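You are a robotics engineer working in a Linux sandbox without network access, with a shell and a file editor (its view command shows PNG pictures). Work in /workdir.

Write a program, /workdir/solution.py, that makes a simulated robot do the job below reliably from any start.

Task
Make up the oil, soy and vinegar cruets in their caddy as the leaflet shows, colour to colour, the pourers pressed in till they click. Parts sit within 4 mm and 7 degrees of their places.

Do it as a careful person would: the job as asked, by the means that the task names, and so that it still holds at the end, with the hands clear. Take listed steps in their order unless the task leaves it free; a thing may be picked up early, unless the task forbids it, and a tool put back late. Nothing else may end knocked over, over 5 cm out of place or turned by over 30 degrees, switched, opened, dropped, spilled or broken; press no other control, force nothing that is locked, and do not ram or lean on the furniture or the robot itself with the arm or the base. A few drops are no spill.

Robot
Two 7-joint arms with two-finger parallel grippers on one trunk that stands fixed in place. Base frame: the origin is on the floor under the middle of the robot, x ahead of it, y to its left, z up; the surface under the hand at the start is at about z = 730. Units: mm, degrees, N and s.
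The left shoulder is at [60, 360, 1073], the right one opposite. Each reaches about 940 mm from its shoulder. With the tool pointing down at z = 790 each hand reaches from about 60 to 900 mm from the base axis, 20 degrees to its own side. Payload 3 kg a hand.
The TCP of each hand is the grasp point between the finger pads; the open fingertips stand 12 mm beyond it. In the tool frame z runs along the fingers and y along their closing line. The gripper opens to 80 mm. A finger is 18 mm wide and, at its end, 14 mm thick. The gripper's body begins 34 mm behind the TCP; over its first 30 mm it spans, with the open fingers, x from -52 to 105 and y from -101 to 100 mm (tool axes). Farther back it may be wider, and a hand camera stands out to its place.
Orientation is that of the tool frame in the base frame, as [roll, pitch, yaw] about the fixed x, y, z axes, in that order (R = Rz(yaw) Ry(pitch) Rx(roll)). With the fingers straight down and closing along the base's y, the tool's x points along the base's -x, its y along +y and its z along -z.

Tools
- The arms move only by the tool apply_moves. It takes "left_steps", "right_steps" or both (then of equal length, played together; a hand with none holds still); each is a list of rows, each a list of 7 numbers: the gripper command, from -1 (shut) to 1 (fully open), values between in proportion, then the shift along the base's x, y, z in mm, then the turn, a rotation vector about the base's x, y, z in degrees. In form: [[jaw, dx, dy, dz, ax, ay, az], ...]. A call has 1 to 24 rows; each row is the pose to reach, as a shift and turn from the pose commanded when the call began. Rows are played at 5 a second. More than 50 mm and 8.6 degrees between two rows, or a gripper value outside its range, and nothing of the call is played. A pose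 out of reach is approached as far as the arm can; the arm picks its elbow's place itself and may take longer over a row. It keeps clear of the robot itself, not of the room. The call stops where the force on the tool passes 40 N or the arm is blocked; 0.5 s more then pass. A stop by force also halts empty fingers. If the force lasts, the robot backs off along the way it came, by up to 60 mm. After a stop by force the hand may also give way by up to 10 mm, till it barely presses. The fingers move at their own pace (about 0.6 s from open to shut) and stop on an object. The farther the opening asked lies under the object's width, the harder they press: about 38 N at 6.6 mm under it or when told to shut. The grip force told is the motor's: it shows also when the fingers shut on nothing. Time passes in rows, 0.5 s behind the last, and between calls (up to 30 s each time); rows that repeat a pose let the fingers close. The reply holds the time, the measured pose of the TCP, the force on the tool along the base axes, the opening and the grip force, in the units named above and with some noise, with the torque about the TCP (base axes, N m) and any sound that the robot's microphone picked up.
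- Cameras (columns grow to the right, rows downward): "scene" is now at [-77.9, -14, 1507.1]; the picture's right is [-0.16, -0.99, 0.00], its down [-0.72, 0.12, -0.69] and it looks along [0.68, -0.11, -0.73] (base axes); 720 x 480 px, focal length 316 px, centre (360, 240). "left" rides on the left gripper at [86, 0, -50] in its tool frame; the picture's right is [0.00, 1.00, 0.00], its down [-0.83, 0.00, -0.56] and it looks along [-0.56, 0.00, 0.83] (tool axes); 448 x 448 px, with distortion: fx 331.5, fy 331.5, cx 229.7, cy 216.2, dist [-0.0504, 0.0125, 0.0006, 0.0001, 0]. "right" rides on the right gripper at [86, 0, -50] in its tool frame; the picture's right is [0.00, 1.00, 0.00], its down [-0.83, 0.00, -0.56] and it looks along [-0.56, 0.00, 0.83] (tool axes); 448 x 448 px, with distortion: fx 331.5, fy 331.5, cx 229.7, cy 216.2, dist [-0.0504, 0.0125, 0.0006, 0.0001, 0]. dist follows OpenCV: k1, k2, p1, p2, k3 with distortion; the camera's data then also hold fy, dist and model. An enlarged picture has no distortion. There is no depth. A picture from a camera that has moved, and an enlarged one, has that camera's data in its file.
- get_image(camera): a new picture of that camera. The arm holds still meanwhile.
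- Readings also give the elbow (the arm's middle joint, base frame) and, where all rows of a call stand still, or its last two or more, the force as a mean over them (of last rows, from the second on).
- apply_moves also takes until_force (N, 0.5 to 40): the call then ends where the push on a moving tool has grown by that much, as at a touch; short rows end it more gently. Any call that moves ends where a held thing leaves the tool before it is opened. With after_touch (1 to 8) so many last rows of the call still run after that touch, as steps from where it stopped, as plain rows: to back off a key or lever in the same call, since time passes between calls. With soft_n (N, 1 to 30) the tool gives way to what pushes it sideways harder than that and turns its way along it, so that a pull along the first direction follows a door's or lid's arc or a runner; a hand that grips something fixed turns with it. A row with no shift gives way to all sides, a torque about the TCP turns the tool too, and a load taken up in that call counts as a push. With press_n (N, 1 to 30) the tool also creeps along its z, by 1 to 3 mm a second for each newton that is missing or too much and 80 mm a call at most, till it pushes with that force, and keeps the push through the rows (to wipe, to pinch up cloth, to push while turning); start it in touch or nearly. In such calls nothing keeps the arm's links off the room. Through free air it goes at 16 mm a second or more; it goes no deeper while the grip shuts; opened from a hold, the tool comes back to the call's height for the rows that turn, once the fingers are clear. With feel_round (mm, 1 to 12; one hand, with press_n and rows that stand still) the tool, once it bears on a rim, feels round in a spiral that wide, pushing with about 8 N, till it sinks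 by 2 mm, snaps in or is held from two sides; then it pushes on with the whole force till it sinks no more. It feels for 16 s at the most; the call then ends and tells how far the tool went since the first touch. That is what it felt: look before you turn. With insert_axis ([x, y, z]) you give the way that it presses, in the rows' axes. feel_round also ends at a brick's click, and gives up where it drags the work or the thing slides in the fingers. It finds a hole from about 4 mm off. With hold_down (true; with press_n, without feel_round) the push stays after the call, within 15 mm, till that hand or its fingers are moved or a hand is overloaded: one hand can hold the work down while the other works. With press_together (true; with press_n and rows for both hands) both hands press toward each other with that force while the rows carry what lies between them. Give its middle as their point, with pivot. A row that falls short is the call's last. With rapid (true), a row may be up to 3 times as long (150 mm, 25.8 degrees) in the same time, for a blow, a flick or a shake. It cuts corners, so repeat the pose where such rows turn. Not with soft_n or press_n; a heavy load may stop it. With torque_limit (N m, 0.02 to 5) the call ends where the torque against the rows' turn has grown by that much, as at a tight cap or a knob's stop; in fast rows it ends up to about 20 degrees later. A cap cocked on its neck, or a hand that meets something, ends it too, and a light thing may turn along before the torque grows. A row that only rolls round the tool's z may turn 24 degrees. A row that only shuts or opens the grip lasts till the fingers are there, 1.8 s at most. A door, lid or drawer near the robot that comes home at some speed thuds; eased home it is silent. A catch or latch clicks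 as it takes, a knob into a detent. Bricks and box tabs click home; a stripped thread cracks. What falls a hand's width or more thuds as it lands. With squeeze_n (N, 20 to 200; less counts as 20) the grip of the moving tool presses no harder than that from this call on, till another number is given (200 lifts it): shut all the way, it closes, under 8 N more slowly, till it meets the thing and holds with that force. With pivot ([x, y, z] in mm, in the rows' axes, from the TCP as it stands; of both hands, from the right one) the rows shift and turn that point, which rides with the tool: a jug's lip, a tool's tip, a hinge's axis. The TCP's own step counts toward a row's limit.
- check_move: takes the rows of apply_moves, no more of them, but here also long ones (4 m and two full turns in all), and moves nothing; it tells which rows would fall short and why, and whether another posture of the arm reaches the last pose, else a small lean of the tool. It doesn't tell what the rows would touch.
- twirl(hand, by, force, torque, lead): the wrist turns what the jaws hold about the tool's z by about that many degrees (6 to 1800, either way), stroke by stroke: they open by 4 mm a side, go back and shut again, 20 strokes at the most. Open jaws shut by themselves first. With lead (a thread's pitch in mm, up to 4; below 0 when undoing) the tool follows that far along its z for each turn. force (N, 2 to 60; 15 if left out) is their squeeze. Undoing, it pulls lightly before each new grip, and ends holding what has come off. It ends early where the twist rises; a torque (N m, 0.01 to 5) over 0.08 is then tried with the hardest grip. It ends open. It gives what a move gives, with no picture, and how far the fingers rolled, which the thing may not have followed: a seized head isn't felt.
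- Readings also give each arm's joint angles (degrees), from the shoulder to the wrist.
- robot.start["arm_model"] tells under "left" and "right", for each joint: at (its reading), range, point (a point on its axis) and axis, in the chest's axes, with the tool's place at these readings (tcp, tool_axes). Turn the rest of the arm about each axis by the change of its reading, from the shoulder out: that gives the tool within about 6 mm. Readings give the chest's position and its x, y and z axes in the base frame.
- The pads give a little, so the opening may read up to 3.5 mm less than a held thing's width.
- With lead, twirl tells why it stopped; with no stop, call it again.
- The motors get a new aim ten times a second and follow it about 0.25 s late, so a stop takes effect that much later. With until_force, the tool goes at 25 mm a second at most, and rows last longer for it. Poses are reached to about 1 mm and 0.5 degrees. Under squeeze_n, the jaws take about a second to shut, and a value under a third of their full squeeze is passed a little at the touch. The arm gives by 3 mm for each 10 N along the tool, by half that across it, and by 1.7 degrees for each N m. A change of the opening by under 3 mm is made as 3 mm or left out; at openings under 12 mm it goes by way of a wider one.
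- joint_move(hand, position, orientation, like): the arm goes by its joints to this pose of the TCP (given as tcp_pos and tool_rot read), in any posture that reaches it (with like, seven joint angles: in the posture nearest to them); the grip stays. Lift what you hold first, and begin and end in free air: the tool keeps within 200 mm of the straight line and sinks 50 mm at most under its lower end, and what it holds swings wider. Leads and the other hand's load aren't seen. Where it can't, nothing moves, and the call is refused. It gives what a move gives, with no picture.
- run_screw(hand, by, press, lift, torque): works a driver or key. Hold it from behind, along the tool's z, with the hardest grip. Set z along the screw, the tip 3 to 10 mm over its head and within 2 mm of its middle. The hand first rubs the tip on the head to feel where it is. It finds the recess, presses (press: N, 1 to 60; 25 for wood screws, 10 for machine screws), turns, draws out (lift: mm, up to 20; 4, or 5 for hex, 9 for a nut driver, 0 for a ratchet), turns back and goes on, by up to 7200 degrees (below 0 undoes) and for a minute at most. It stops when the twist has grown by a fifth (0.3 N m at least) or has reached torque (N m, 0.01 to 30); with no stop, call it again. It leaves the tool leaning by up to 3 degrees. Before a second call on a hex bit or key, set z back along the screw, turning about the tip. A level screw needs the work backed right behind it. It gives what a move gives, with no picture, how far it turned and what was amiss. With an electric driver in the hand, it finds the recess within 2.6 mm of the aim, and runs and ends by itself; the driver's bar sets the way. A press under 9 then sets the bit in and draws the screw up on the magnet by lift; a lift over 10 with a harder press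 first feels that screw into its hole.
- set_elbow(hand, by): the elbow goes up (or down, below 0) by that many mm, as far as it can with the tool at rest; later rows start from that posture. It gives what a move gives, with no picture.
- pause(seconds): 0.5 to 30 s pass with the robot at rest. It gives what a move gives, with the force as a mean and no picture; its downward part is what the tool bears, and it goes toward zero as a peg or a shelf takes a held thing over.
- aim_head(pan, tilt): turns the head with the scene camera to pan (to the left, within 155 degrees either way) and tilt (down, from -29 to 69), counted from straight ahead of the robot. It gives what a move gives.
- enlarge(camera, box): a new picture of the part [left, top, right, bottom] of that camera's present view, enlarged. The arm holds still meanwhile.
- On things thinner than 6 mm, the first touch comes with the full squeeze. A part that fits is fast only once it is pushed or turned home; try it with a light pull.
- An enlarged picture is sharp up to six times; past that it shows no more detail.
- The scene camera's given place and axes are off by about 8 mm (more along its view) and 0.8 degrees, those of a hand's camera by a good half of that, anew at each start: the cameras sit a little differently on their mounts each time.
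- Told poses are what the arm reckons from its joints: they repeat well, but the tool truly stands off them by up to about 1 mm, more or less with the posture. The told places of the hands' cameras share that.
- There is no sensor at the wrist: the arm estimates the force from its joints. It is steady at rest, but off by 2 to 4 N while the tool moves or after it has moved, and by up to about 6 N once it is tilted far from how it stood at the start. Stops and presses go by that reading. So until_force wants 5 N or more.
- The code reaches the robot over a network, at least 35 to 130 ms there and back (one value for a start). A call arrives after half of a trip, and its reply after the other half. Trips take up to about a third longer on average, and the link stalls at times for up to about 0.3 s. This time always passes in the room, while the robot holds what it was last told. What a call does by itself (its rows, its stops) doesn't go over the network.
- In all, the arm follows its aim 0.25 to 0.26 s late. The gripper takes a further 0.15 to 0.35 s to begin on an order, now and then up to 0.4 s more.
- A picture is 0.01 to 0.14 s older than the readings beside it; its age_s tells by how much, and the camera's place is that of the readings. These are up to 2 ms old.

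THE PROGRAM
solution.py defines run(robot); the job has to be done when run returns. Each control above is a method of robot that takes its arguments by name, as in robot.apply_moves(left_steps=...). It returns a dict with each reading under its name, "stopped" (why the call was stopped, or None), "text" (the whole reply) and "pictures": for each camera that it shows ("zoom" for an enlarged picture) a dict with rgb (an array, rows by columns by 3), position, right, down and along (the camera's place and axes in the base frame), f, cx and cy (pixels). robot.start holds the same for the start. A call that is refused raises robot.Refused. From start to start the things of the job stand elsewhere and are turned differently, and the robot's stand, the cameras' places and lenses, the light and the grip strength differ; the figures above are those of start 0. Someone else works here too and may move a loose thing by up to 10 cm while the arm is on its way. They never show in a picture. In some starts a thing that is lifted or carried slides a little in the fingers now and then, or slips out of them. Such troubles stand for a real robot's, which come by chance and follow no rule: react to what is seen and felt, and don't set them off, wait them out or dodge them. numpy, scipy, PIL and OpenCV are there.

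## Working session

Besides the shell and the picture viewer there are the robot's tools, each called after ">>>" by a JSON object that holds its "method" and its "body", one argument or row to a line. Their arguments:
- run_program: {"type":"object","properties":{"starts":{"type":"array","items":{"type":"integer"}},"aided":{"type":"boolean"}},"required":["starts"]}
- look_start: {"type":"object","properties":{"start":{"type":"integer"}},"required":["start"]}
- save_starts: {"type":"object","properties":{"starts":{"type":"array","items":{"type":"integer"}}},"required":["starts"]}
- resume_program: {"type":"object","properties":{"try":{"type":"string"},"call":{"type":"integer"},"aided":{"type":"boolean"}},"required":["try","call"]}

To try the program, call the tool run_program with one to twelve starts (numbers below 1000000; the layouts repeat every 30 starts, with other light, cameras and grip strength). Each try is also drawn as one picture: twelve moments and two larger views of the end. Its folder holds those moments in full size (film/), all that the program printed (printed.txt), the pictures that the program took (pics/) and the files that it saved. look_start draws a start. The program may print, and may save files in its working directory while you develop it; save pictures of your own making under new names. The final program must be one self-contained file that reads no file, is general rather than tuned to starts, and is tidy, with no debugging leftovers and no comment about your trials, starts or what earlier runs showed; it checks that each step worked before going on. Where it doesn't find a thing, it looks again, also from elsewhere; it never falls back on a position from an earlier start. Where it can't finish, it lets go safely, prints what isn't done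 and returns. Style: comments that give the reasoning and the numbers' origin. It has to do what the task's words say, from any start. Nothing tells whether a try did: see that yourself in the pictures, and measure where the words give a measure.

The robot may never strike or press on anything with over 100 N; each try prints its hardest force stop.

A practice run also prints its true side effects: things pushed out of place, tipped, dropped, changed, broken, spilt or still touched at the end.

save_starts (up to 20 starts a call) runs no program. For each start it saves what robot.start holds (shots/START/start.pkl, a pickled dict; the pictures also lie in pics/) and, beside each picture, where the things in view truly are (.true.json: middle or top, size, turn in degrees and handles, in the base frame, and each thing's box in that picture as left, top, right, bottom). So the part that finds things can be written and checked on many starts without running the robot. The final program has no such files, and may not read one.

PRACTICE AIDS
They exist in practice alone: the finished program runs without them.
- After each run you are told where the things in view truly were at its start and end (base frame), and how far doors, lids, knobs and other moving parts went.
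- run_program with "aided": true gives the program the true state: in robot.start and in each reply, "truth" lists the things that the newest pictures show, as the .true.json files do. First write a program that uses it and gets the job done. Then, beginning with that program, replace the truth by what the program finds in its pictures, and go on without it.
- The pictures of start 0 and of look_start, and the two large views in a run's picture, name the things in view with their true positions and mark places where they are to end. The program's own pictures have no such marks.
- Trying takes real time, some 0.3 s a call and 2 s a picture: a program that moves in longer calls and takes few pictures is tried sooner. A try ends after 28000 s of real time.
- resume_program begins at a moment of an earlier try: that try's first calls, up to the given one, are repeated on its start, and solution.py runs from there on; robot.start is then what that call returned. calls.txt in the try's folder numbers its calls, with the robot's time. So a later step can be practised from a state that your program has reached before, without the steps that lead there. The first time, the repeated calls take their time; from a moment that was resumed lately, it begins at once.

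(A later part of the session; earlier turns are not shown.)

```bash
cd /workdir && cat dev/src/h_job.py
```

```text
# ---------------------------------------------------------------- knowing where things are

STEPS = list(product((CRUET, RING, POURER, CAP), COLOURS))    # the leaflet's steps 2 to 5, in their order
# What a shape goes onto, and heights of its foot on that: where it first meets it, below which it
# has surely gone in, where the fingers let it go, and where it ends.
Seat = namedtuple('Seat', 'host rim inside release home')
SEATS = {CRUET: Seat(WELL, 40, 22, 14, 14), RING: Seat(CRUET, 140, 136.5, 135.5, 120),
         POURER: Seat(CRUET, 140, 134, 123, 123), CAP: Seat(POURER, 64, 59.5, 57.5, 38)}
# The score from which a find is believed; look-alikes reach about 0.1 less. A label's edges are soft.
BELIEVED = {CRUET: 0.40, RING: 0.55, POURER: 0.52, CAP: 0.55}


def paint_of(shape, colour):
    return 'black' if shape is CAP else colour


def seated(seen, part):
    """Whether a part is seen well within the 4 mm and 7 degrees that the task allows it."""
    return np.linalg.norm(seen.middle - part.middle) < 3 and seen.tilt < 5


def at_rest(part):
    """The part standing or lying square on the table or the board, if it is near to doing so."""
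    shape, lying = part.shape, abs(part.tilt - 90) < 6
    if lying or abs(part.tilt - 90) > 81:
        axis, height = unit(part.axis * ([1, 1, 0] if lying else UP)), shape.radius if lying else shape.length / 2
        for level in (TABLE, BOARD_TOP):
            if abs(part.middle[2] - level - height) < 5:
                return Thing(shape, part.colour, np.r_[part.middle[:2], level + height] - axis * shape.length / 2, axis)
    return None


def level_wells(wells):
    """Priors for fit(): the wells stand upright on the board."""
    return [staying(Thing(WELL, None, [*well.foot[:2], BOARD_TOP]), 0.1, lean=0.1) for well in wells]


class Survey(Bench):
    """Finding the things, and keeping track of them."""

    def allowed(self, point):
        """Whether a part can lie there: on the table, and not on the leaflet, which pictures the same parts."""
        x, y, _ = self.axes @ (point - self.origin)
        return -480 < x < 350 and abs(y) < 640 and self.leaflet.distance(point) > 3

    def missing(self):
        """How many parts of each kind are not accounted for."""
        held = [hand.held for hand in self.hands if hand.held]
        return (Counter((shape, paint_of(shape, colour)) for shape, colour in STEPS) -
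                Counter((part.shape, part.colour) for part in (*self.parts, *self.placed.values(), *held)))

    def gone(self, part, views):
        """Whether the views show the part's place well, and not the part."""
        scores, exposure = match(part, views, grid(span(3, 1.5), span(3, 1.5), [0]), self.things(part))
        return exposure > 0.7 and scores.max() * (exposure + 0.5) / exposure < 0.7 * BELIEVED[part.shape]

    def bar(self, part):
        """The score that a find needs; more where such a one has come to nothing before."""
        return BELIEVED[part.shape] + 0.12 * sum(np.linalg.norm((other.middle - part.middle)[:2]) < 6
                                                 for other in self.phantoms if other.shape is part.shape)

    def update(self, views, lenience=0.0):
        """Strikes out the loose parts that are gone from their places, and looks for all that are missing."""
        for part in [part for part in self.parts if self.gone(part, views)]:
            print(f'  DBG gone {part} {part.middle}')
            self.parts.remove(part)
        for shape in (RING, POURER, CRUET, CAP):    # the surest first: what is found explains its patches
            for (wanted, colour), count in self.missing().items():
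                if wanted is shape:
                    found = search(shape, colour, views, self.things(), self.allowed)
                    for score, part in found[:count]: print(f'  DBG found {part} {score:.2f} {part.middle.round()} tilt {part.tilt:.0f}')
                    for part in [part for score, part in found if score + lenience > self.bar(part)][:count]:
                        self.parts.append(self.refined(part, views, (4, 2))[1])

    def refined(self, part, views, reaches):
        """The share of the part's outline that the views bear out, and the part as they show it."""
        options, others = [], self.things(part)
        # Which end is which is not told by the painted band of a lying cruet or cap.
        either_way = part.shape is CAP or part.shape is CRUET and part.tilt > 45
        for option in [part.moved(), flipped(part)] if either_way else [part.moved()]:
            share = fit([option], views, reaches, others)[0]
            if option.shape is RING and option.tilt > 90:
                option = flipped(option)
            square = at_rest(option)
            if square:
                squared = fit([square], views, reaches[-1:], others, [staying(square, 0.05, lean=0.03)])[0]
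                if squared > share - 0.12 or abs(square.tilt - 90) > 45:
                    share, option = squared, square
            options.append((share, option))
        if part.shape is not CAP:
            return max(options, key=lambda option: option[0])
        # A cap's ends differ in the groove and in their chamfers; one seldom comes to stand on its head.
        share, cap = max(options, key=lambda option: groove(option[1], views) + closeness(option[1], views, others) -
                         0.15 * (option[1].tilt > 135))
        if len(reaches) > 2: print('  DBG flip', *[f'{s:.2f} {groove(o, views):.2f} {closeness(o, views, others):.2f} {o.axis.round(1)}' for s, o in options])
        return share + min(groove(cap, views), 0.25), cap    # lying in its own shadow, it has a faint outline

    def find_caddy(self, views):
        """What shows the caddy's three places, which are 88 mm apart: the well, or the cruet that hides it."""
        marks = []
        for colour in COLOURS:
            shape, floor = (CRUET, SEATS[CRUET].home) if (CRUET, colour) in self.placed else (WELL, 0)
            found = search(shape, colour, views, [], lambda point: 400 < point[0] < 1000 and abs(point[1]) < 600,
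                           (BOARD_TOP + floor,))
            if not found or found[0][0] < 0.3:
                raise Setback(f'the {colour} well is not to be seen')
            marks.append(found[0][1])
        if any(abs(np.linalg.norm((a.foot - b.foot)[:2]) - 88) > 15 for a, b in zip(marks, marks[1:])):
            raise Setback('the wells do not stand in a row')
        return marks

    def follow_caddy(self):
        """Looks for the caddy anew. If it has been moved, what is seated in it has gone along."""
        views = self.sweep(0)
        marks = self.find_caddy(views)
        fit(marks, views, (4, 2), (), [staying(mark, 0.1, lean=0.1) for mark in marks])
        for well, mark in zip(self.wells, marks):
            shift = (mark.foot - well.foot) * [1, 1, 0]
            for thing in (well, *(part for (_, colour), part in self.placed.items() if colour == well.colour)):
                thing.foot = thing.foot + shift
        self.lay_out(*self.layout)

    def set_out(self, shift):
        """Finds the caddy, the board, the leaflet and the parts, and calibrates the cameras on the way."""
        views = self.sweep(shift)
        for hand in self.hands:
            balance(hand.mount, views)
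        self.wells = self.find_caddy(views)
        for hand in self.hands:
            own = [view for view in views if view.mount is hand.mount]
            fit(self.wells, own, (8, 4, 2), (), level_wells(self.wells), hand.mount)
        row = self.wells[0].foot - self.wells[2].foot
        board = find_board(views, np.r_[self.wells[1].foot[:2], np.degrees(np.arctan2(-row[0], row[1]))])
        self.lay_out(board, find_leaflet(views, board))
        self.blocks.append(Block(self.origin, self.axes, (-400, -640, 0), (360, 640, 885)))    # cruets may be anywhere
        for hand in self.hands:
            fit(self.wells, self.tour(hand), (8, 4, 2, 1), (), level_wells(self.wells), hand.mount, 0.5)
        board = find_board(views, board)
        leaflet = find_leaflet(views, board)
        print('DBG board', board, 'leaflet', leaflet - board, 'wells', *[w.foot for w in self.wells])
        self.lay_out(board, leaflet)
        self.update(views)

    def look_at(self, part):
        """Goes to two lookouts with a free sight of the part. Gives the whole pictures and enlarged ones."""
        hand = self.nearer_hand(part.middle)
        options = grid(span(150, 15) - 30 * hand.arm.side, (-20, 0, 20), (210, 270, 340))
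        poses, able = self.lookouts(hand, part.middle, options)
        eyes = poses[:, :3] + tool_of(poses) @ hand.mount.eye
        sights = unit(part.middle - eyes)
        hidden = gaps(np.linspace(eyes, part.middle, 30, axis=1), 0.0, self.things(part) + [self.leaflet]).min(1)
        costs = (np.where(able, 0, np.inf) + abs(options[:, 0]) / 60 + abs(options[:, 1]) / 30 + options[:, 2] / 100 +
                 np.maximum(min(part.size, FAR) - hidden, 0) / 5)
        if part.shape is CRUET or part.tilt > 45:    # ends and labels are best seen from the side
            costs += 12 * np.maximum(abs(sights @ part.axis) - (0.75 if part.shape is CRUET else 0.4), 0)
        wide, close = [], []
        for _ in range(2):
            if not np.isfinite(costs.min()):
                raise Setback(f'no camera gets a view of the {part}')
            self.travel(hand, poses[costs.argmin()])
            wide.append(hand.look())
            close.append(hand.zoom(part.middle, part.size + 15))
            costs += np.maximum(35 - angle(sights, sights[costs.argmin()]), 0) / 5
        return wide, close

    def inspect(self, part):
        """Looks at a loose part closely. Gives it as it lies now, which may be elsewhere."""
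        for _ in range(3):
            wide, close = self.look_at(part)
            self.parts.remove(part)
            share, seen = self.refined(part, close, (4, 2, 0.8))
            print(f'  DBG inspect {part} {share:.2f} {seen.middle} {seen.axis} moved {seen.middle - part.middle}')
            there = share > BELIEVED[part.shape] and np.linalg.norm(seen.middle - part.middle) < 15
            (self.parts if there else self.phantoms).append(seen if there else part)
            self.update(wide)
            if there and seen in self.parts:
                return seen
            alike = [other for other in self.parts if (other.shape, other.colour) == (part.shape, part.colour)]
            if not alike:
                break
            part = min(alike, key=lambda other: np.linalg.norm(other.middle - part.middle))
        raise Setback(f'the {part} is not where it was seen')

    def hunt(self, kind, attempt):
        """Looks for a missing part round the place where it was last, and then all over the table."""
        point = np.r_[self.last_seen.get(kind, self.wells[1]).middle[:2], BOARD_TOP]
        hand = self.nearer_hand(point)
        yaws = np.array([-60, 0, 60, 130]) * -hand.arm.side + 20 * (attempt % 3)
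        poses, able = self.lookouts(hand, point, grid(yaws, [15], [380]))
        views = []
        for pose in poses[able]:
            self.travel(hand, pose)
            views.append(hand.look())
        self.update(views)
        if self.missing()[kind]:
            # A fainter find gets its turn with each attempt; the close look that follows has the last word.
            self.update(views + self.sweep(40 * (attempt % 3 - 1), near=True), min(0.05 * attempt, 0.3))


# ---------------------------------------------------------------- the job

def succeeds(action, *arguments):
    """Runs the action, and tells of a setback. Views that show nothing to measure count as one, too."""
    try:
        action(*arguments)
    except (Setback, ValueError, cv2.error) as setback:
        print('Setback:', setback)
        return False
    return True


class Job(Survey):
    """Taking, standing up and seating the parts."""

    def __init__(self, robot):
        super().__init__(robot)
        self.laid = Counter()     # how often such a part has been laid down
        self.doubtful = set()     # steps whose parts were let go, but not yet seen in their places
        self.astray = False       # whether a seat was not found where the caddy had been

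    def undone(self):
        return [step for step in STEPS if step not in self.placed or step in self.doubtful]

    def host(self, step):
        shape, colour = step
        return self.wells[COLOURS.index(colour)] if shape is CRUET else self.placed[SEATS[shape].host, colour]

    def on_host(self, step, host, height):
        return Thing(step[0], paint_of(*step), host.at(height), host.axis)

    def seat_goal(self, step, most):
        """Just short of where the fingers let go: the one inside a ring is meant to come down on the cruet."""
        return Goal(self.on_host(step, self.host(step), SEATS[step[0]].release + 5), 0, 10, most)

    def spots(self, part):
        """Goals on the free table before the board, in reach of both hands, at which to stand or lay the part."""
        shape, standing, lying = part.shape, [], []
        again = 7 * (1 + self.laid[shape, part.colour])    # what is laid down has to be taken once more
        for x, y in grid((-235, -285), span(320, 80)):
            foot = np.array([self.origin[0] + x, y, TABLE])
            room = min(thing.distance(foot + 15 * UP) for thing in self.things(part))
            if room < 60 or not all(375 < np.linalg.norm((foot - hand.arm.shoulder)[:2]) < 765 for hand in self.hands):
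                continue
            way = (np.linalg.norm(foot - part.middle) + np.linalg.norm(foot - self.wells[1].foot)) / 500
            standing.append(Goal(Thing(shape, part.colour, foot), way, 60, 82))
            # Not with its upper end toward the robot: to stand it up from there, the wrist would have to be straight.
            for yaw in (90, 270, 45, 315, 0) if shape is not RING and room > 90 else ():
                axis = heading(yaw)
                thing = Thing(shape, part.colour, foot + shape.radius * UP - axis * shape.length / 2, axis)
                lying.append(Goal(thing, way + again + (yaw % 180 != 90), 45, 82))
        return standing + sorted(lying, key=lambda goal: goal.cost)[:20]

    def pick(self, part, plan):
        """Takes the part as planned, and lifts it."""
        hand = plan.hand
        hand.opening = plan.opening
        top = max(part.foot[2], part.at(part.shape.length)[2]) + part.shape.radius * np.sin(np.radians(part.tilt))
        rise = max(top + 28 - plan.pose[2], 30)    # the fingertips wait some 15 mm over its top
        self.travel(hand, shifted(plan.pose, rise * UP))
        # This last look tells whether it is still there, and takes out the error of this very posture.
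        seen, view = part.moved(), hand.zoom_on(part)
        share = fit([seen], [view], (3, 1.5), self.things(part), [staying(part, 0.1, 1.0, 0.3)], slack=0.02)[0]
        print(f'  DBG hover {share:.2f} {seen.middle - part.middle}')
< truncated lines 266-363 >
...t):
        """Whether the cruet has come up by lift with a pourer or cap that has stuck in it; its ring shows that."""
        ring = self.placed[RING, step[1]]
        view = hand.zoom_on(ring, 16)
        shares = [fit([guess], [view], (3, 1.5), self.things(ring), [staying(guess, 0.3, 0.1, 0.3)], slack=0.02)[0]
                  for guess in (ring.moved(), ring.moved(lift * UP))]
        print(f'  DBG hangs {lift:.1f}', np.round(shares, 2))
        return shares[1] > shares[0] + 0.1

    def insert(self, hand, step):
        """Lowers the load into its seat. Where it meets the rim, it tries again a little to one side."""
        shape, seat = step[0], SEATS[step[0]]
        self.carry(hand, [self.seat_goal(step, 21)], seat.rim - seat.release + 25)    # the camera sees under the load
        host = self.aim(hand, step)
        width, squeeze = hand.width, hand.squeeze
        # One camera judges depth less well than breadth, so the tries go along the tool's x first.
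        for offset in ((0, 0), (1, 0), (-1, 0), (0, 0.9), (0, -0.9), (2, 0), (-2, 0)):
            goal = self.on_host(step, host, seat.release).moved(hand.tool[:, :2] @ offset * [1, 1, 0])
            pose = nearest_pose(hand, goal)
            if tilt_of(pose) > 24:
                raise Setback(f'the {goal} has turned in the fingers')
            over = shifted(pose, (seat.rim - seat.release + 5) * UP)
            hand.move(over)
            hand.sounds.clear()
            hand.feel(shifted(pose, -1.5 * UP), step=1.5)
            if shape is CAP:
                print(f'  DBG spread {hand.width - width:.1f} {hand.squeeze - squeeze:.1f} height {hand.load.foot[2] - host.foot[2]:.1f}')
                # The spout spreads the pinched cap, by 0.5 mm and 2 N at least; it then needs a firmer push.
                if hand.width > width + 0.25 and hand.squeeze > squeeze + 1.3:
                    hand.feel(shifted(pose, -5 * UP), 10, 1.0)
                    return host
                self.gauge(hand)    # the light grip lets it slide before the arm feels anything
            height, lift = hand.load.foot[2] - host.foot[2], over[2] - hand.tcp[2]
            print(f'  DBG in {offset} height {height:.1f}')
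            # The finger inside a ring comes down on the cruet's mouth; a ring on the rim holds it 3 to 5 mm off.
            if height < seat.inside or shape is RING and hand.tcp[2] - 12 < host.at(seat.rim)[2] + 2.1:
                return host
            hand.move(over, step=5)
            if shape in (POURER, CAP) and self.hangs_on(hand, step, lift):
                hand.feel(shifted(pose, -5 * UP), 10, 1.0)
                return host
            self.gauge(hand)
        raise Setback(f'the {goal} does not go in')

    def press(self, hand, home, done):
        """Pushes straight down, harder each time, until done(). A push fit takes up to about 25 N."""
        for force in (14, 22, 30, 34):
            if done():
                break
            # The arm gives up to 6 mm to 10 N, so the aim lies far past home.
            hand.feel(np.r_[hand.sent[:2], home - 22, hand.sent[3:]], force, 1.0)
            print(f'  DBG press {force} {hand.tcp[2] - home:.1f} {hand.sounds[-1]}')
        return done()

    def tamp(self, hand, part, there):
        """Pushes a part from there to its place with the shut fingertips, which are 12 mm beyond the TCP."""
        top, home = there.at(part.shape.length), part.at(part.shape.length)[2] + 12
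        hand.grip(0)
        self.travel(hand, *(np.r_[top + 24 * UP, 0, 0, yaw] for yaw in (hand.pose[5], hand.arm.bearing(top))))
        hand.sounds.clear()
        self.press(hand, home, lambda: hand.clicked() or hand.tcp[2] < home + (1.2 if part.shape is CAP else -1))
        hand.rise(30)

    def nudge(self, hand, ring, cruet):
        """Presses a ring that has jammed askew on the end of the neck level with the mouth, from where it drops.
        Pulling it off instead would squeeze it onto the neck, and might lift the cruet."""
        mouth, lean = cruet.at(CRUET.length), np.degrees(np.arctan2(ring.axis[1], ring.axis[0]))
        bearing = hand.arm.bearing(mouth)
        hand.grip(20)    # the fingertips, 14 mm thick, then cover its wall on both sides; one is on the high side
        self.travel(hand, *(np.r_[mouth + 38 * UP, 0, 0, bearing + yaw] for yaw in ((lean - bearing) % 180 - 90, 0)))
        hand.feel(np.r_[hand.sent[:2], mouth[2] + 12, hand.sent[3:]], 10, 1.5)
        hand.rise(30)

    def fit_in(self, hand, step):
        """Seats the load, lets go and checks the result."""
        shape, seat = step[0], SEATS[step[0]]
        host = self.insert(hand, step)
        part, there = self.on_host(step, host, seat.home), hand.load
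        clicked = shape is not POURER or self.press(hand, hand.tcp[2] + part.foot[2] - there.foot[2], hand.clicked)
        self.placed[step] = part
        self.doubtful.add(step)
        self.release(hand, there)
        if shape is CAP or not clicked:
            self.tamp(hand, part, there)
        seen, view = part.moved(), hand.zoom_on(part, 14)
        share = fit([seen], [view], (4, 2, 1), self.things(part), [staying(part, 3, 0.3, 2)], slack=0.02)[0]
        print(f'  DBG after {share:.2f} {seen.middle - part.middle} tilt {seen.tilt:.1f}')
        if share > BELIEVED[shape] - 0.1 and seated(seen, part):
            self.doubtful.remove(step)

    def verify(self, step, nudged=False):
        """Looks at a placed part from two sides. One that stands proud is pushed home;
        one that hangs far askew or is gone counts as loose again."""
        shape, seat, part, host = step[0], SEATS[step[0]], self.placed[step], self.host(step)
        wide, close = self.look_at(part)
        guesses = [self.on_host(step, host, height) for height in np.arange(seat.home, seat.rim + 1, 5)]
        if shape is RING:    # caught on the mouth: some 40 degrees askew, its middle 7 mm to the low side
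            for yaw in range(0, 360, 45):
                axis = unit(UP + 0.8 * heading(yaw))
                guesses.append(Thing(RING, part.colour, host.at(139) + 7 * heading(yaw) - 6 * axis, axis))
        others = self.things(part)
        shares = [fit([guess], close, (4, 2, 0.8), others)[0] for guess in guesses]
        seen = guesses[int(np.argmax(shares + 0.05 * np.array([seated(guess, part) for guess in guesses])))]
        print(f'  DBG verify {part} {np.round(shares, 2)} {seen.middle - part.middle} tilt {seen.tilt:.1f}')
        there = max(shares) > BELIEVED[shape] - 0.1
        if there and seated(seen, part):
            self.doubtful.discard(step)
        elif there and shape in (POURER, CAP) and seen.tilt < 10:
            self.tamp(self.nearer_hand(part.middle), part, seen)
        elif there and shape is RING and seen.tilt < 25 and not nudged:
            self.nudge(self.nearer_hand(part.middle), seen, host)
            self.verify(step, nudged=True)
        else:
            self.doubtful.discard(step)
            self.last_seen[shape, part.colour] = self.placed.pop(step)
            self.parts += [seen] * bool(there)
            self.update(wide)
            raise Setback(f'the {part} does not sit in its place')

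    def plan(self, part, step, solids):
        """The next move of a part, as a plan and the goals on the table. There are none if it can go
        to the step's seat at once; else it is stood up, or laid where it then can be."""
        grasps = picks(self.hands, part, solids)
        if step:
            undistorted = [plan for plan in grasps if part.shape is not RING or plan.grip.side]
            plan = best_plan(undistorted, [self.seat_goal(step, 21 if part.shape is CRUET else 5)], solids)
            if plan:
                return plan, []
        goals = self.spots(part)
        plan = best_plan(grasps, goals, solids)
        if part.shape in (POURER, CAP) and part.tilt > 45 and (not plan or plan.cost > 16):
            for skew in (0, 15, -15, 30, -30, 45, -45):    # at the end of the reach, a few degrees decide
                grasps = picks(self.hands, part, solids, skew, fine=True)
                plan = best_plan(grasps, [goal for goal in goals if goal.thing.tilt], solids, plan)
        return plan, goals

    def blocker(self, part):
        """The loose part that is most in the way of the grasp which a cleared board would allow, or None."""
        loose = [other for other in self.parts if other is not part]
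        plan = self.plan(part, None, self.blocks + self.things(*self.parts))[0]
        if plan and loose:
            poses = plan.pose[None]
            room = hand_gaps(plan.hand.arm, poses, plan.hand.postures(poses)[0], plan.grip.width, plan.opening, loose)
            return loose[room.argmin()] if room.min() < 5 else None
        return None

    def shift(self, part, step=None, patience=2):
        """Looks at a part and makes its next move; or that of a part which is in its way."""
        for hand in self.hands:
            if abs(hand.joints[2]) > 50:
                self.park(hand)
        self.last_seen[part.shape, part.colour] = part
        part = self.inspect(part)
        plan, goals = self.plan(part, step, self.blocks + self.things(part))
        other = patience and not plan and self.blocker(part)
        if other:
            self.shift(other, None, patience - 1)
            return
        if not plan:
            raise Setback(f'there is no way to take the {part}')
        print(f'DBG {part}: {"seat" if not goals else "move"} {plan.hand.side} cost {plan.cost:.1f} {tuple(plan.grip)} {plan.opening:.1f} lean {angle(plan.held.axis, -UP):.0f} {plan.pose}')
        try:
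            self.pick(part, plan)
            if goals:
                self.put(plan.hand, goals)
            else:
                self.fit_in(plan.hand, step)
        except Setback:
            plan.hand.failures.append(plan.pose)
            raise

    def advance(self, step, attempt):
        """Does the next thing that the step needs."""
        shape, colour = step[0], paint_of(*step)
        parts = [part for part in self.parts if (part.shape, part.colour) == (shape, colour)]
        if self.astray:
            self.astray = False
            self.follow_caddy()
        elif step in self.doubtful:
            self.verify(step)
        elif parts:
            parts.sort(key=lambda part: part.tilt + np.linalg.norm(part.middle - self.host(step).middle) / 20)
            self.shift(parts[attempt // 5 % len(parts)], step)    # the caps are alike: another may be easier
        else:
            self.hunt((shape, colour), attempt)

    def recover(self):
        """After a setback: the hands come up, and what they hold is put down on the table."""
        for hand in self.hands:
            if hand.lost:
                self.last_seen[hand.lost.shape, hand.lost.colour], hand.lost = hand.lost, None
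            hand.retreat()
            if hand.held:
                load = hand.load
                goals = self.spots(load)
                # Failing a proper way to stand or lay it, it is lowered as it is till it or the fingers touch.
                lowest = min(load.at([0, load.shape.length])[:, 2]) - load.shape.radius * np.sin(np.radians(load.tilt))
                as_it_is = [Goal(load.moved(np.r_[(goal.thing.foot - load.middle)[:2], TABLE + drop - lowest]),
                                 goal.cost + 15 + drop, 60, 90) for goal in goals[:6] for drop in (0, 6, 14)]
                self.put(hand, goals + as_it_is)

    def let_go(self):
        """The last resort: a load is lowered where it is until something is touched, and left there."""
        for hand in self.hands:
            if hand.held:
                hand.feel(np.r_[hand.pose[:2], TABLE, hand.pose[3:]], step=5)
                self.last_seen[hand.held.shape, hand.held.colour] = hand.load
                self.release(hand, hand.load)

    def attempt(self, action, *arguments):
        """Whether the action went through. If not, the hands are freed for the next."""
        if succeeds(action, *arguments):
            return True
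        for remedy in (self.recover, self.recover, self.recover, self.let_go):
            if succeeds(remedy):
                break
        return False

    def walled_in(self, part):
        """Whether the finished cruets would put a part behind the caddy out of reach, or nearly so."""
        if part.shape is CRUET or part.middle[0] < self.wells[1].foot[0]:
            return False
        stack = [Thing(shape, None, well.at(height)) for well in self.wells
                 for shape, height in ((CRUET, 14), (POURER, 137), (CAP, 175))]
        later = self.plan(part, None, self.blocks + self.pins + stack)[0]
        now = later if later and later.cost < 8 else self.plan(part, None, self.blocks + self.pins)[0]
        print('DBG early', part, part.middle, now and round(now.cost, 1), later and round(later.cost, 1))
        return not later or bool(now) and later.cost > now.cost + 5

    def prepare(self):
        """Before the first cruet goes in: every part is looked for, and those that would be walled in are
        brought to the front."""
        walled_in, tries = cache(self.walled_in), Counter()
        while not any(hand.held for hand in self.hands):
            lost = [kind for kind in self.missing() if tries[kind] < 2]
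            far = [part for part in self.parts if tries[part.shape, part.colour] < 6 and not lost and walled_in(part)]
            if lost:
                self.attempt(self.hunt, lost[0], tries[lost[0]])
                tries[lost[0]] += 1
            elif far:
                part = min(far, key=lambda part: part.middle[0])    # the nearer may be in the way of the farther
                self.attempt(self.shift, part)
                tries[part.shape, part.colour] += 1
            else:
                break

    def work(self):
        """Goes through the steps. One that is not done in four goes gives way to the next colour for a while."""
        if not any(self.attempt(self.set_out, shift) for shift in (0, 50, -50)):
            return
        self.prepare()
        tries = Counter()
        while True:
            # A cruet's parts go on in their order: a ring would not pass over the pourer.
            todo = self.undone()
            todo = [step for step in todo if step == next(s for s in todo if s[1] == step[1]) and tries[step] < 12]
            if not todo or any(hand.held for hand in self.hands):
                break
            step = min((step for step in todo if step[0] is todo[0][0]), key=lambda step: tries[step] // 4)
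            self.attempt(self.advance, step, tries[step])
            tries[step] += 1


def run(robot):
    np.set_printoptions(precision=2, suppress=True, linewidth=160)
    job = Job(robot)
    job.work()
    for hand in job.hands:
        job.attempt(job.park, hand)
    for shape, colour in job.undone():
        print(f'Not done: the {shape.name} of the {colour} set is not in its place.')
```

```bash
cd /workdir && cat dev/src/b_view.py
```

```text
# ---------------------------------------------------------------- pictures

def finger_boxes(width):
    """The fingers as boxes (lower and upper corner, tool frame), measured with the other hand's camera."""
    boxes = []
    for inner, outer, half, back, front in ((0, 15, 9, -8, 12), (6, 21, 10, -15, -6), (11, 26.5, 10.5, -36, -14)):
        boxes.append([[-half, width / 2 + inner, back], [half, width / 2 + outer, front]])
        boxes.append([[-half, -width / 2 - outer, back], [half, -width / 2 - inner, front]])
    return np.array(boxes, float)


def camera_of(picture):
    axes = Rotation.from_matrix([picture[k] for k in ('right', 'down', 'along')]).as_matrix()
    return np.array(picture['position'], float), axes, picture['f'], np.array([picture['cx'], picture['cy']]) - 0.5


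class Mount:
    """A hand camera as it is told to sit in the tool frame, and the shift and turn (in the camera's own
    axes) by which it is found to be off that."""

    def __init__(self, picture, tcp, tool):
        eye, axes, self.f, self.centre = camera_of(picture)
        self.eye, self.axes, self.size = (eye - tcp) @ tool, axes @ tool, np.array(picture['rgb'].shape[1::-1])
        self.shift, self.turn = np.zeros(3), np.zeros(3)
        self.gain = np.ones(3, np.float32)    # undoes the cast of the lamps and of the sensor


class View:
    """What a hand camera sees from a pose; with a picture, that picture freed of its distortion."""

    def __init__(self, mount, tcp, tool, width, held=None, picture=None):
        self.mount, self.tcp, self.tool, self.width = mount, tcp, tool, width
        self.held = [held] if held else []
        if picture is None:
            self.told_eye, self.told_axes = tcp + tool @ mount.eye, mount.axes @ tool.T
            self.f, self.centre, self.size = mount.f, mount.centre, mount.size
            return
        self.told_eye, self.told_axes, self.f, self.centre = camera_of(picture)
        self.raw = np.ascontiguousarray(picture['rgb'], np.uint8)
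        self.size = np.array(self.raw.shape[1::-1])
        if 'dist' in picture:
            lens = np.array([[self.f, 0, self.centre[0]], [0, picture['fy'], self.centre[1]], [0, 0, 1]])
            plain = lens.copy()
            plain[1, 1] = self.f
            maps = cv2.initUndistortRectifyMap(lens, np.array(picture['dist'], float), None, plain,
                                               self.raw.shape[1::-1], cv2.CV_32FC1)
            self.raw = cv2.remap(self.raw, *maps, cv2.INTER_CUBIC, borderMode=cv2.BORDER_REPLICATE)

    @property
    def rgb(self):
        return self.raw * self.mount.gain

    @property
    def eye(self):
        return self.told_eye + self.mount.shift @ self.told_axes

    @property
    def axes(self):
        return turn(self.mount.turn).T @ self.told_axes

    def project(self, points):
        local = (points - self.eye) @ self.axes.T
        return self.centre + self.f * local[..., :2] / np.maximum(local[..., 2:], 1.0)

    def rays(self, pixels):
        flat = (pixels - self.centre) / self.f
        return unit(np.concatenate([flat, np.ones_like(flat[..., :1])], -1) @ self.axes)

    def on_level(self, pixels, z):
        rays = self.rays(pixels)
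        return self.eye + rays * (z - self.eye[2]) / np.minimum(rays[..., 2:], -1e-3)

    def scale(self, point):
        """Millimetres a pixel, at the point."""
        return max((point - self.eye) @ self.axes[2], 1.0) / self.f

    def sample(self, image, pixels):
        shape = pixels.shape[:-1]
        flat = pixels.reshape(shape[0], -1, 2).astype(np.float32)
        values = cv2.remap(image, flat, None, cv2.INTER_LINEAR, borderMode=cv2.BORDER_REPLICATE)
        return values.reshape(shape + image.shape[2:])

    def shows(self, points, things=(), margin=2.0):
        """Which points are in the frame and hidden neither by the fingers nor by one of the things."""
        eye = self.eye
        pixels = self.project(points)
        seen = ((pixels > 3) & (pixels < self.size - 4)).all(1)
        reach = np.linalg.norm(points - eye, axis=1)
        rays = (points - eye) / reach[:, None]
        start, slopes = (eye - self.tcp) @ self.tool, rays @ self.tool + 1e-9
        for low, high in finger_boxes(self.width):
            ends = (np.array([low - margin, high + margin]) - start)[:, None] / slopes
            enter, leave = ends.min(0).max(1), ends.max(0).min(1)
            seen &= (enter > leave) | (enter > reach)
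        for thing in things:
            offset = thing.middle - eye
            if (np.linalg.norm(np.cross(rays, offset), axis=1) < thing.shape.radius + thing.shape.length / 2).any():
                seen &= thing.cast(eye, rays)[0] > reach - 1.0
        return seen


def tint(rgb, colour):
    """How far pixels lean to a paint, from log ratios, which shade and exposure leave alone.
    The kit's paints come to about 0.8; bamboo, grey and black to 0 or less, the amber glass to 0.15."""
    r, g, b = np.moveaxis(np.log(rgb + 10.0), -1, 0)
    if colour == 'red':
        return 1.2 * (r - g - 0.35)
    if colour == 'green':
        return 1.4 * np.minimum(g - r, g - b + 0.2)
    return 1.5 * (b - g)


def contrast(inner, outer, paint, other, colour):
    """0 to 1: how much the colours on the two sides of an edge look like the two paints."""
    darker = np.log((outer.max(-1) + 8.0) / (inner.max(-1) + 8.0))
    paint, other = (p.reshape((-1,) + (1,) * (darker.ndim - 1)) for p in (paint, other))
    score = np.linalg.norm(outer - inner, axis=-1) / (0.25 * np.linalg.norm(outer + inner, axis=-1) / 2 + 8.0)
    score = np.where(paint == BLACK, (darker - 0.15) / 0.5, score)
    if colour != 'black':
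        within, without = tint(inner, colour), tint(outer, colour)
        lean = np.minimum(within - without, within) / 0.35
        # Through the glass the label's far side shows dimmer, and the oil's glass is itself reddish.
        lean = np.where(other == GLASS, np.minimum(within / 0.35, np.maximum(lean, -darker / 0.4)), lean)
        score = np.where(paint == COLOUR, lean, score)
    return np.clip(score, 0, 1)


def find_edges(view, thing, reach, others=()):
    """Looks across the thing's outline, up to reach mm either way, for the picture's own edges.
    Gives the outline's points and normals, the offsets found (mm), their weights and the paints."""
    scale = view.scale(thing.middle)
    points, normals, paint, other = thing.outline(view.eye, max(thing.shape.radius / 12, 1.2 * scale))
    if len(points):
        keep = view.shows(points, others)
        points, normals, paint, other = points[keep], normals[keep], paint[keep], other[keep]
    if not len(points):
        return points, normals, np.zeros(0), np.zeros(0), paint
    step = max(0.5 * scale, reach / 24)
    side = max(2, int(round(max(1.5 * scale, 0.4) / step)))    # the paints are read just past the blur
    count = int(np.ceil(reach / step))
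    offsets = np.arange(-count - side, count + side + 1) * step
    along = np.cross(normals, unit(points - view.eye)) * max(0.6 * scale, 0.25)
    line = points[:, None] + offsets[:, None] * normals[:, None]
    image = cv2.GaussianBlur(view.rgb, (0, 0), max(0.5, 0.6 * step / scale))
    colours = sum(view.sample(image, view.project(line + k * along[:, None])) for k in (-1, 0, 1)) / 3
    fits = contrast(colours[:, :-2 * side], colours[:, 2 * side:], paint, other, thing.colour)
    sharp = np.linalg.norm(colours[:, 2:] - colours[:, :-2], axis=-1)[:, side - 1:colours.shape[1] - side - 1]
    offsets = offsets[side:-side]
    rows = np.arange(len(points))
    peak = np.pad((sharp[:, 1:-1] >= sharp[:, :-2]) & (sharp[:, 1:-1] >= sharp[:, 2:]), ((0, 0), (1, 1)))
    merit = peak * fits * sharp ** 0.3 * np.exp(-(offsets / reach) ** 2)
    best = np.clip(merit.argmax(1), 1, len(offsets) - 2)
    before, top, after = (sharp[rows, best + k] for k in (-1, 0, 1))
    between = np.clip(0.5 * (after - before) / np.maximum(2 * top - before - after, 1e-6), -0.5, 0.5)
    return points, normals, offsets[best] + between * step, fits[rows, best] * peak[rows, best], paint


def closeness(thing, views, others=()):
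    """0 to 1: how exactly the views' edges follow the thing's outline, to within about half a pixel."""
    marks = []
    for view in views:
        _, _, offsets, weights, _ = find_edges(view, thing, 2.0, others)
        marks += list(weights * np.exp(-(offsets / (0.2 + 0.5 * view.scale(thing.middle))) ** 2))
    return np.mean(marks) if marks else 0.0


TRUST = np.array([0, 0.3, 0.5, 0.3, 1.0, 1.0])    # by paint: glass and steel mirror their surroundings


def fit(things, views, reaches=(4, 2, 1), others=(), priors=None, mount=None, slack=0.3):
    """Moves the things, and the camera's mount if given, till their outlines lie on the views' edges.
    priors holds, for each thing, rows (direction, lever, target, sigma) that draw its point at height
    lever to target along direction. Each view may slide by about slack mm, as told poses do.
    Gives for each thing the share of its outline that was found."""
    first_view = 6 * len(things) + 6
    slides = np.zeros((len(views), 3))
    total = first_view + slides.size
    for reach in np.repeat(reaches, 2):
        blocks = []
        for v, view in enumerate(views):
            for t, thing in enumerate(things):
                hiding = [*others, *things[:t], *things[t + 1:], *view.held]
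                scale = view.scale(thing.middle)
                points, normals, offsets, weights, paint = find_edges(
                    view, thing.moved(slides[v]), max(reach, 1.5 * scale), hiding)
                rows = np.zeros((len(points), total))
                rows[:, 6 * t:6 * t + 6] = np.hstack([normals, np.cross(points - thing.middle, normals)])
                rows[:, first_view + 3 * v:first_view + 3 * v + 3] = normals
                if view.mount is mount:
                    rows[:, first_view - 6:first_view] = -np.hstack(
                        [normals @ view.axes.T, np.cross(points - view.eye, normals) @ view.axes.T])
                sigma = np.full(len(points), 0.25 + 0.6 * scale)
                blocks.append((rows, offsets, weights, TRUST[paint], sigma, np.full(len(points), t)))
        rows, offsets, weights, trust, sigma, owner = (np.concatenate(part) for part in zip(*blocks))
        # Light damping keeps what the outlines leave open; a mount is off by some 4 mm and 0.4 degrees.
        damping = np.r_[np.tile([0.02] * 3 + [12.0] * 3, len(things)), [1 / 4 ** 2] * 3, [np.radians(0.4) ** -2] * 3,
                        np.full(slides.size, slack ** -2)]
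        matrix, vector = np.diag(damping), np.zeros(total)
        vector[first_view:] = -damping[first_view:] * slides.ravel()
        if mount:
            vector[first_view - 6:first_view] = -damping[first_view - 6:first_view] * np.r_[
                mount.shift, np.radians(mount.turn)]
        for t, thing in enumerate(things):
            for direction, lever, target, spread in (priors[t] if priors else ()):
                row = np.zeros(total)
                row[6 * t:6 * t + 6] = np.r_[direction, np.cross(thing.at(lever) - thing.middle, direction)]
                matrix += np.outer(row, row) / spread ** 2
                vector += row * (target - thing.at(lever) @ direction) / spread ** 2
        change = np.zeros(total)
        for share in (1.0, 0.5, 0.3, 0.2):
            agree = 1 / (1 + ((offsets - rows @ change) / np.maximum(share * reach, 0.8 * sigma)) ** 2) ** 2
            weighted = rows.T * (weights * trust * agree / sigma ** 2)
            change = np.linalg.solve(matrix + weighted @ rows, vector + weighted @ offsets)
        for t, thing in enumerate(things):
            middle = thing.middle + change[6 * t:6 * t + 3]
            thing.axis = turn(np.degrees(change[6 * t + 3:6 * t + 6])) @ thing.axis
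            thing.foot = middle - thing.axis * thing.shape.length / 2
        slides += change[first_view:].reshape(-1, 3)
        if mount:
            mount.shift = mount.shift + change[first_view - 6:first_view - 3]
            mount.turn = mount.turn + np.degrees(change[first_view - 3:first_view])
    found = weights * trust * (abs(offsets - rows @ change) < 1.5 * sigma)
    return [found[owner == t].sum() / max(trust[owner == t].sum(), 15.0) for t in range(len(things))]
```

```bash
cd /workdir && sed -n 262,366p dev/src/h_job.py; cat dev/dv.py; cat /tmp/fc.py
```

```text
        # This last look tells whether it is still there, and takes out the error of this very posture.
        seen, view = part.moved(), hand.zoom_on(part)
        share = fit([seen], [view], (3, 1.5), self.things(part), [staying(part, 0.1, 1.0, 0.3)], slack=0.02)[0]
        print(f'  DBG hover {share:.2f} {seen.middle - part.middle}')
        if share < 0.28 or np.linalg.norm(seen.middle - part.middle) > 3.5:    # an empty place gives under 0.1
            raise Setback(f'the {part} is not under the fingers')
        pose = shifted(plan.pose, seen.middle - part.middle)
        hand.move(shifted(pose, (rise - 8) * UP))
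        if hand.feel(pose, step=4):
            print('  DBG down stop', hand.tcp - pose[:3])
            if hand.tcp[2] > pose[2] + 2.5:
                raise Setback(f'the fingers met something on their way down to the {part}')
            hand.rise(1)
        hand.grasp = plan
        if plan.grip.shut:
            hand.pinch(plan.grip.shut)
        else:
            hand.grip(0)
        print('  DBG width', hand.width, hand.squeeze, plan.grip.width)
        if hand.width > plan.grip.width + 2.5:
            hand.grip(plan.opening)
            raise Setback(f'the fingers do not shut to the width of the {part}')
        self.parts.remove(part)
        if not hand.holding():
            self.phantoms.append(part)
            hand.grip(plan.opening)
            raise Setback(f'the fingers have missed the {part}')
        hand.hold(Thing(part.shape, part.colour, plan.held.foot, plan.held.axis).moved(pose[:3], tool_of(pose)))
        hand.held.foot[1], hand.held.axis[1] = plan.grip.side, 0    # the pads have set it straight
        hand.rise(25)
        self.gauge(hand)

    def gauge(self, hand):
        """Measures how the load sits in the fingers now, since it may have slid down. One picture tells depth
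        and lean poorly, so these stay as the grasp gave them unless something else fits clearly better."""
        load, grip, closing = hand.load, hand.grasp.grip, hand.tool[:, 1]
        down, upright, cap = unit(closing[2] * closing - UP), hand.held.tilt > 165, load.shape is CAP
        if cap and not upright:
            return    # the fingers hide all but a glimpse of it
        ends = load.at([0, load.shape.length])
        view = hand.zoom(np.vstack([ends, ends + 15 * down]), load.shape.radius + 8)
        view.held = []
        between = [(closing, height, hand.tcp @ closing + grip.side, 0.3) for height in (0, load.shape.length)]
        # A cap shows only its two ends, and is squeezed narrower than its shape: it gets no play and a loose fit.
        guesses = [(drop, 0, False) for drop in range(-6, 25, 3)]
        guesses += [] if cap else product((0, 8), (0, 10, -10, 22, -22), [True])
        options = []
        for drop, degrees, swung in guesses:
            sideways, downward, lean = (1, 2, 1.1) if swung else (0.05, 0.1, 0.05) if cap else (0.05, 0.7, 0.15)
            seen = load.moved(-hand.tcp).moved(hand.tcp + drop * down, turn(degrees * closing))
            priors = [(way, grip.height, seen.at(grip.height) @ way, spread)
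                      for way, spread in ((np.cross(closing, down), sideways), (down, downward))]
            priors += between + staying(seen, lean=lean)
            share = fit([seen], [view], (3, 2.5 if cap else 1.5), (), [priors], slack=0.02)[0]
            if not swung or angle(seen.axis, load.axis) > 3.5:    # else the play has only served a wrong depth
                options.append((share - 0.003 * abs(drop) - 0.15 * swung - 0.1 * bool(drop or degrees), share, seen))
        _, share, seen = max(options, key=lambda option: option[0])
        print(f'  DBG gauge {share:.2f} {(seen.middle - load.middle) @ hand.tool} {angle(seen.axis, load.axis):.1f}')
        if share > (0.3 if upright else 0.8):    # a leaning load is mostly hidden by the fingers
            hand.hold(seen)

    def release(self, hand, part):
        """Opens the fingers and lifts them over the part's top."""
        hand.held = None
        hand.grip(hand.grasp.release)
        hand.rise(max(part.at(part.shape.length)[2] + 35 - hand.tcp[2], 35))

    def carry(self, hand, goals, height):
        """Brings the load to that height over the best of the goals, and gives that goal."""
        options = places(hand.grasp, hand.held, goals, self.blocks + self.things())
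        if not options:
            raise Setback(f'the {hand.held} cannot be put down as it is held')
        chosen = self.travel(hand, *(shifted(pose, height * UP) for _, _, pose in options))
        self.gauge(hand)
        return options[chosen][1]

    def put(self, hand, goals):
        """Stands or lays the load on the table."""
        goal = self.carry(hand, goals, 20)
        pose = nearest_pose(hand, goal)
        hand.move(shifted(pose, 10 * UP))
        hand.feel(shifted(pose, -1.2 * UP))
        print('  DBG put', goal.foot, goal.axis, pose, hand.tcp - pose[:3])
        self.parts.append(goal)
        self.laid[goal.shape, goal.colour] += goal.tilt > 45
        self.release(hand, goal)

    def aim(self, hand, step):
        """The step's host as this hand's camera sees it from here: camera and fingers share the posture's error."""
        host = self.host(step)
        mark = Thing(MOUTH, host.colour, host.at(132)) if host.shape is CRUET else host
        top = mark.shape.length
        seen, view = mark.moved(), hand.zoom(mark.at([top / 3, top]), mark.shape.radius + 10)
        share = fit([seen], [view], (4, 2, 0.8), self.things(host), [staying(mark, 0.1, 2.0, 0.1)], slack=0.02)[0]
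        shift = seen.at(top) - mark.at(top)
        print(f'  DBG aim {share:.2f} {shift}')
        if share < 0.3 or np.linalg.norm(shift) > 6:    # in place, it gives 0.45 or more and is within 3 mm
            self.astray = True
            raise Setback(f'the {host} is not where it was')
        return host.moved(shift * [1, 1, 0])

    def hangs_on(self, hand, step, lift):
        """Whether the cruet has come up by lift with a pourer or cap that has stuck in it; its ring shows that."""
        ring = self.placed[RING, step[1]]
        view = hand.zoom_on(ring, 16)
# dev helpers: load sources and logged pictures
import glob,pickle,json,sys,os,time
for _f in sorted(glob.glob('/workdir/dev/src/*.py')): exec(compile(open(_f).read(),_f,'exec'))
np.set_printoptions(precision=2,suppress=True,linewidth=160)
def load_log(d,mounts=None):
    log=pickle.load(open(d+'/log.pkl','rb'))
    files=sorted(f for f in glob.glob(d+'/pics/*.png') if not os.path.basename(f).startswith('000'))
    mounts=mounts or {'left':Mount(),'right':Mount()}
    out=[]
    for e,f in zip(log,files):
        h=e['cam']; p=dict(e['pic'],rgb=cv2.imread(f)[:,:,::-1]); o=e['o']
        v=View(p,mounts[h],np.array(o[h+'_tcp_pos']),Rotation.from_euler('xyz',o[h+'_tool_rot'],degrees=True).as_matrix(),o[h+'_width'])
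        v.tag=e['tag']; v.hand=h; v.file=f; v.o=o; out.append(v)
    return out,mounts
def draw(view,things,reach=None,others=(),gain=1.0,k=1):
    im=cv2.resize((255*np.clip(view.rgb[:,:,::-1]/255.,0,1)**(1/gain)).astype(np.uint8),None,fx=k,fy=k,interpolation=cv2.INTER_CUBIC)
    for t in things:
        if reach:
            P,N,off,w,paint=find_edges(view,t,max(reach,1.5*view.scale(t.middle)),others)
            for q,ww in zip(view.project(P+off[:,None]*N),w):
                if ww>0.3: cv2.circle(im,tuple(((q+.5)*k*4-2).astype(int)),5,(255,0,255),-1,shift=2)
        else: P=t.outline(view.eye,max(1,1.5*view.scale(t.middle)))[0]
        for q in view.project(P): cv2.circle(im,tuple(((q+.5)*k*4-2).astype(int)),3,(255,255,0),-1,shift=2)
    return im
sys.path.insert(0,'/workdir/dev')
from mont import mont
def truth(s):
    th={}
    for c in ['scene','left','right']:
        for t in json.load(open(f'/workdir/shots/{s%30}/pics/000_{c}.true.json'))['things']: th[(t['name'],tuple(t['centre']))]=t
    return list(th.values())
class Diverged(BaseException): pass
class Replay:
    """Stands in for the robot, answering from a recorded try."""
    class Refused(Exception): pass
    def __init__(s,d):
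        s.d=d; s.log=pickle.load(open(d+'/spy.pkl','rb')); s.i=1
        s.files=sorted((f for f in glob.glob(d+'/pics/*.png') if not os.path.basename(f).startswith('000')),key=lambda f:int(os.path.basename(f).split('_')[0])); s.k=0
        s.start=s.log[0][2]
        for c,p in s.start['pictures'].items(): p['rgb']=cv2.imread(f'{d}/pics/000_{c}.png')[:,:,::-1]
    def __getattr__(s,name):
        def call(**kw):
            if s.i>=len(s.log) or s.log[s.i][0]!=name: raise Diverged(f'call {s.i}: {name}')
            o=s.log[s.i][2]; s.i+=1
            for c,p in o['pictures'].items(): p['rgb']=cv2.imread(s.files[s.k])[:,:,::-1]; s.k+=1
            return o
        return call
def all_views(d):
    """Every picture of a recorded try as a View (tag = call number), with fresh mounts."""
    r=Replay(d); hands={s:Hand(r,s) for s in ('left','right')}; out=[]
    for i,(name,kw,_) in enumerate(r.log[1:],1):
        o=getattr(r,name)()
        if 'left_tcp_pos' in o:
            for h in hands.values(): h.note(o,h.pose[5])
        for c,p in o['pictures'].items():
            v=hands[kw['camera']].view(p); v.tag=i; v.hand=kw['camera']; v.zoom=c=='zoom'; out.append(v)
    return out,{s:h.mount for s,h in hands.items()}
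def calibrated(d,s):
    """Sweep views of a recorded try with mounts calibrated; wells."""
    if os.path.exists(d+'/spy.pkl'): V,M=all_views(d); S=V[:12]; C=[v for v in V[12:26] if v.zoom]
    else:
        log=pickle.load(open(d+'/log.pkl','rb')); files=sorted(f for f in glob.glob(d+'/pics/*.png') if not os.path.basename(f).startswith('000')); M={}; S=[]
        for e,f in zip(log,files):
            h=e['cam']; p=dict(e['pic'],rgb=cv2.imread(f)[:,:,::-1]); o=e['o']; tcp=np.array(o[h+'_tcp_pos']); R=Rotation.from_euler('xyz',o[h+'_tool_rot'],degrees=True).as_matrix()
            M.setdefault(h,Mount(p,tcp,R)); S.append(View(M[h],tcp,R,80,None,p)); S[-1].hand=h
        C=S
    cy={0:-120,1:-70,2:-120,3:-120,4:80,5:30,6:-70,7:-120,8:30,9:-220,10:-70,11:-120,12:30,26:80,28:-220}[s%30]; cx=703 if s%30 in(4,6,8,26) else 653
    W=[Thing(WELL,c,[cx,cy+d_,742]) for c,d_ in zip(COLOURS,(88,0,-88))]
    for h in M:
        balance(M[h],S)
        for r in ((12,8,4),(2,1)):
            fit(W,[v for v in C if v.hand==h],r,priors=[[(e,l,t@e,.2) for e in np.eye(3) for l,t in((0,w0),(100,w0+100*UP))] for w0 in [np.array([cx,cy+d_,742.]) for d_ in(88,0,-88)]],mount=M[h])
    return S,W
import sys,io,contextlib,copy
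exec(open('/workdir/dev/dv.py').read())
d=glob.glob(f'/workdir/runs/{sys.argv[1]}*')[0]
r=Replay(d)
o=Bench.sweep
def sweep(self,shift,near=False):
    views=o(self,shift,near)
    if self.placed:
        V=[v for i,v in enumerate(views) if i%9<6]
        saved=[(t,t.foot.copy()) for t in (*self.wells,*self.placed.values())]
        for t,_ in saved: t.foot=t.foot+[60,-50,0]
        self.sweep=lambda s:V
        try: self.follow_caddy()
        except Setback as e: print('SB',e,file=sys.stderr)
        del self.sweep
        print(r.i,len(self.placed),[t.foot-f for t,f in saved][:4],file=sys.stderr)
        for t,f in saved: t.foot=f
        self.lay_out(*self.layout)
    return views
Bench.sweep=sweep
try:
    with contextlib.redirect_stdout(io.StringIO()): run(r)
except Diverged as e: print('diverged',e)
print('end',r.i,len(r.log))
```

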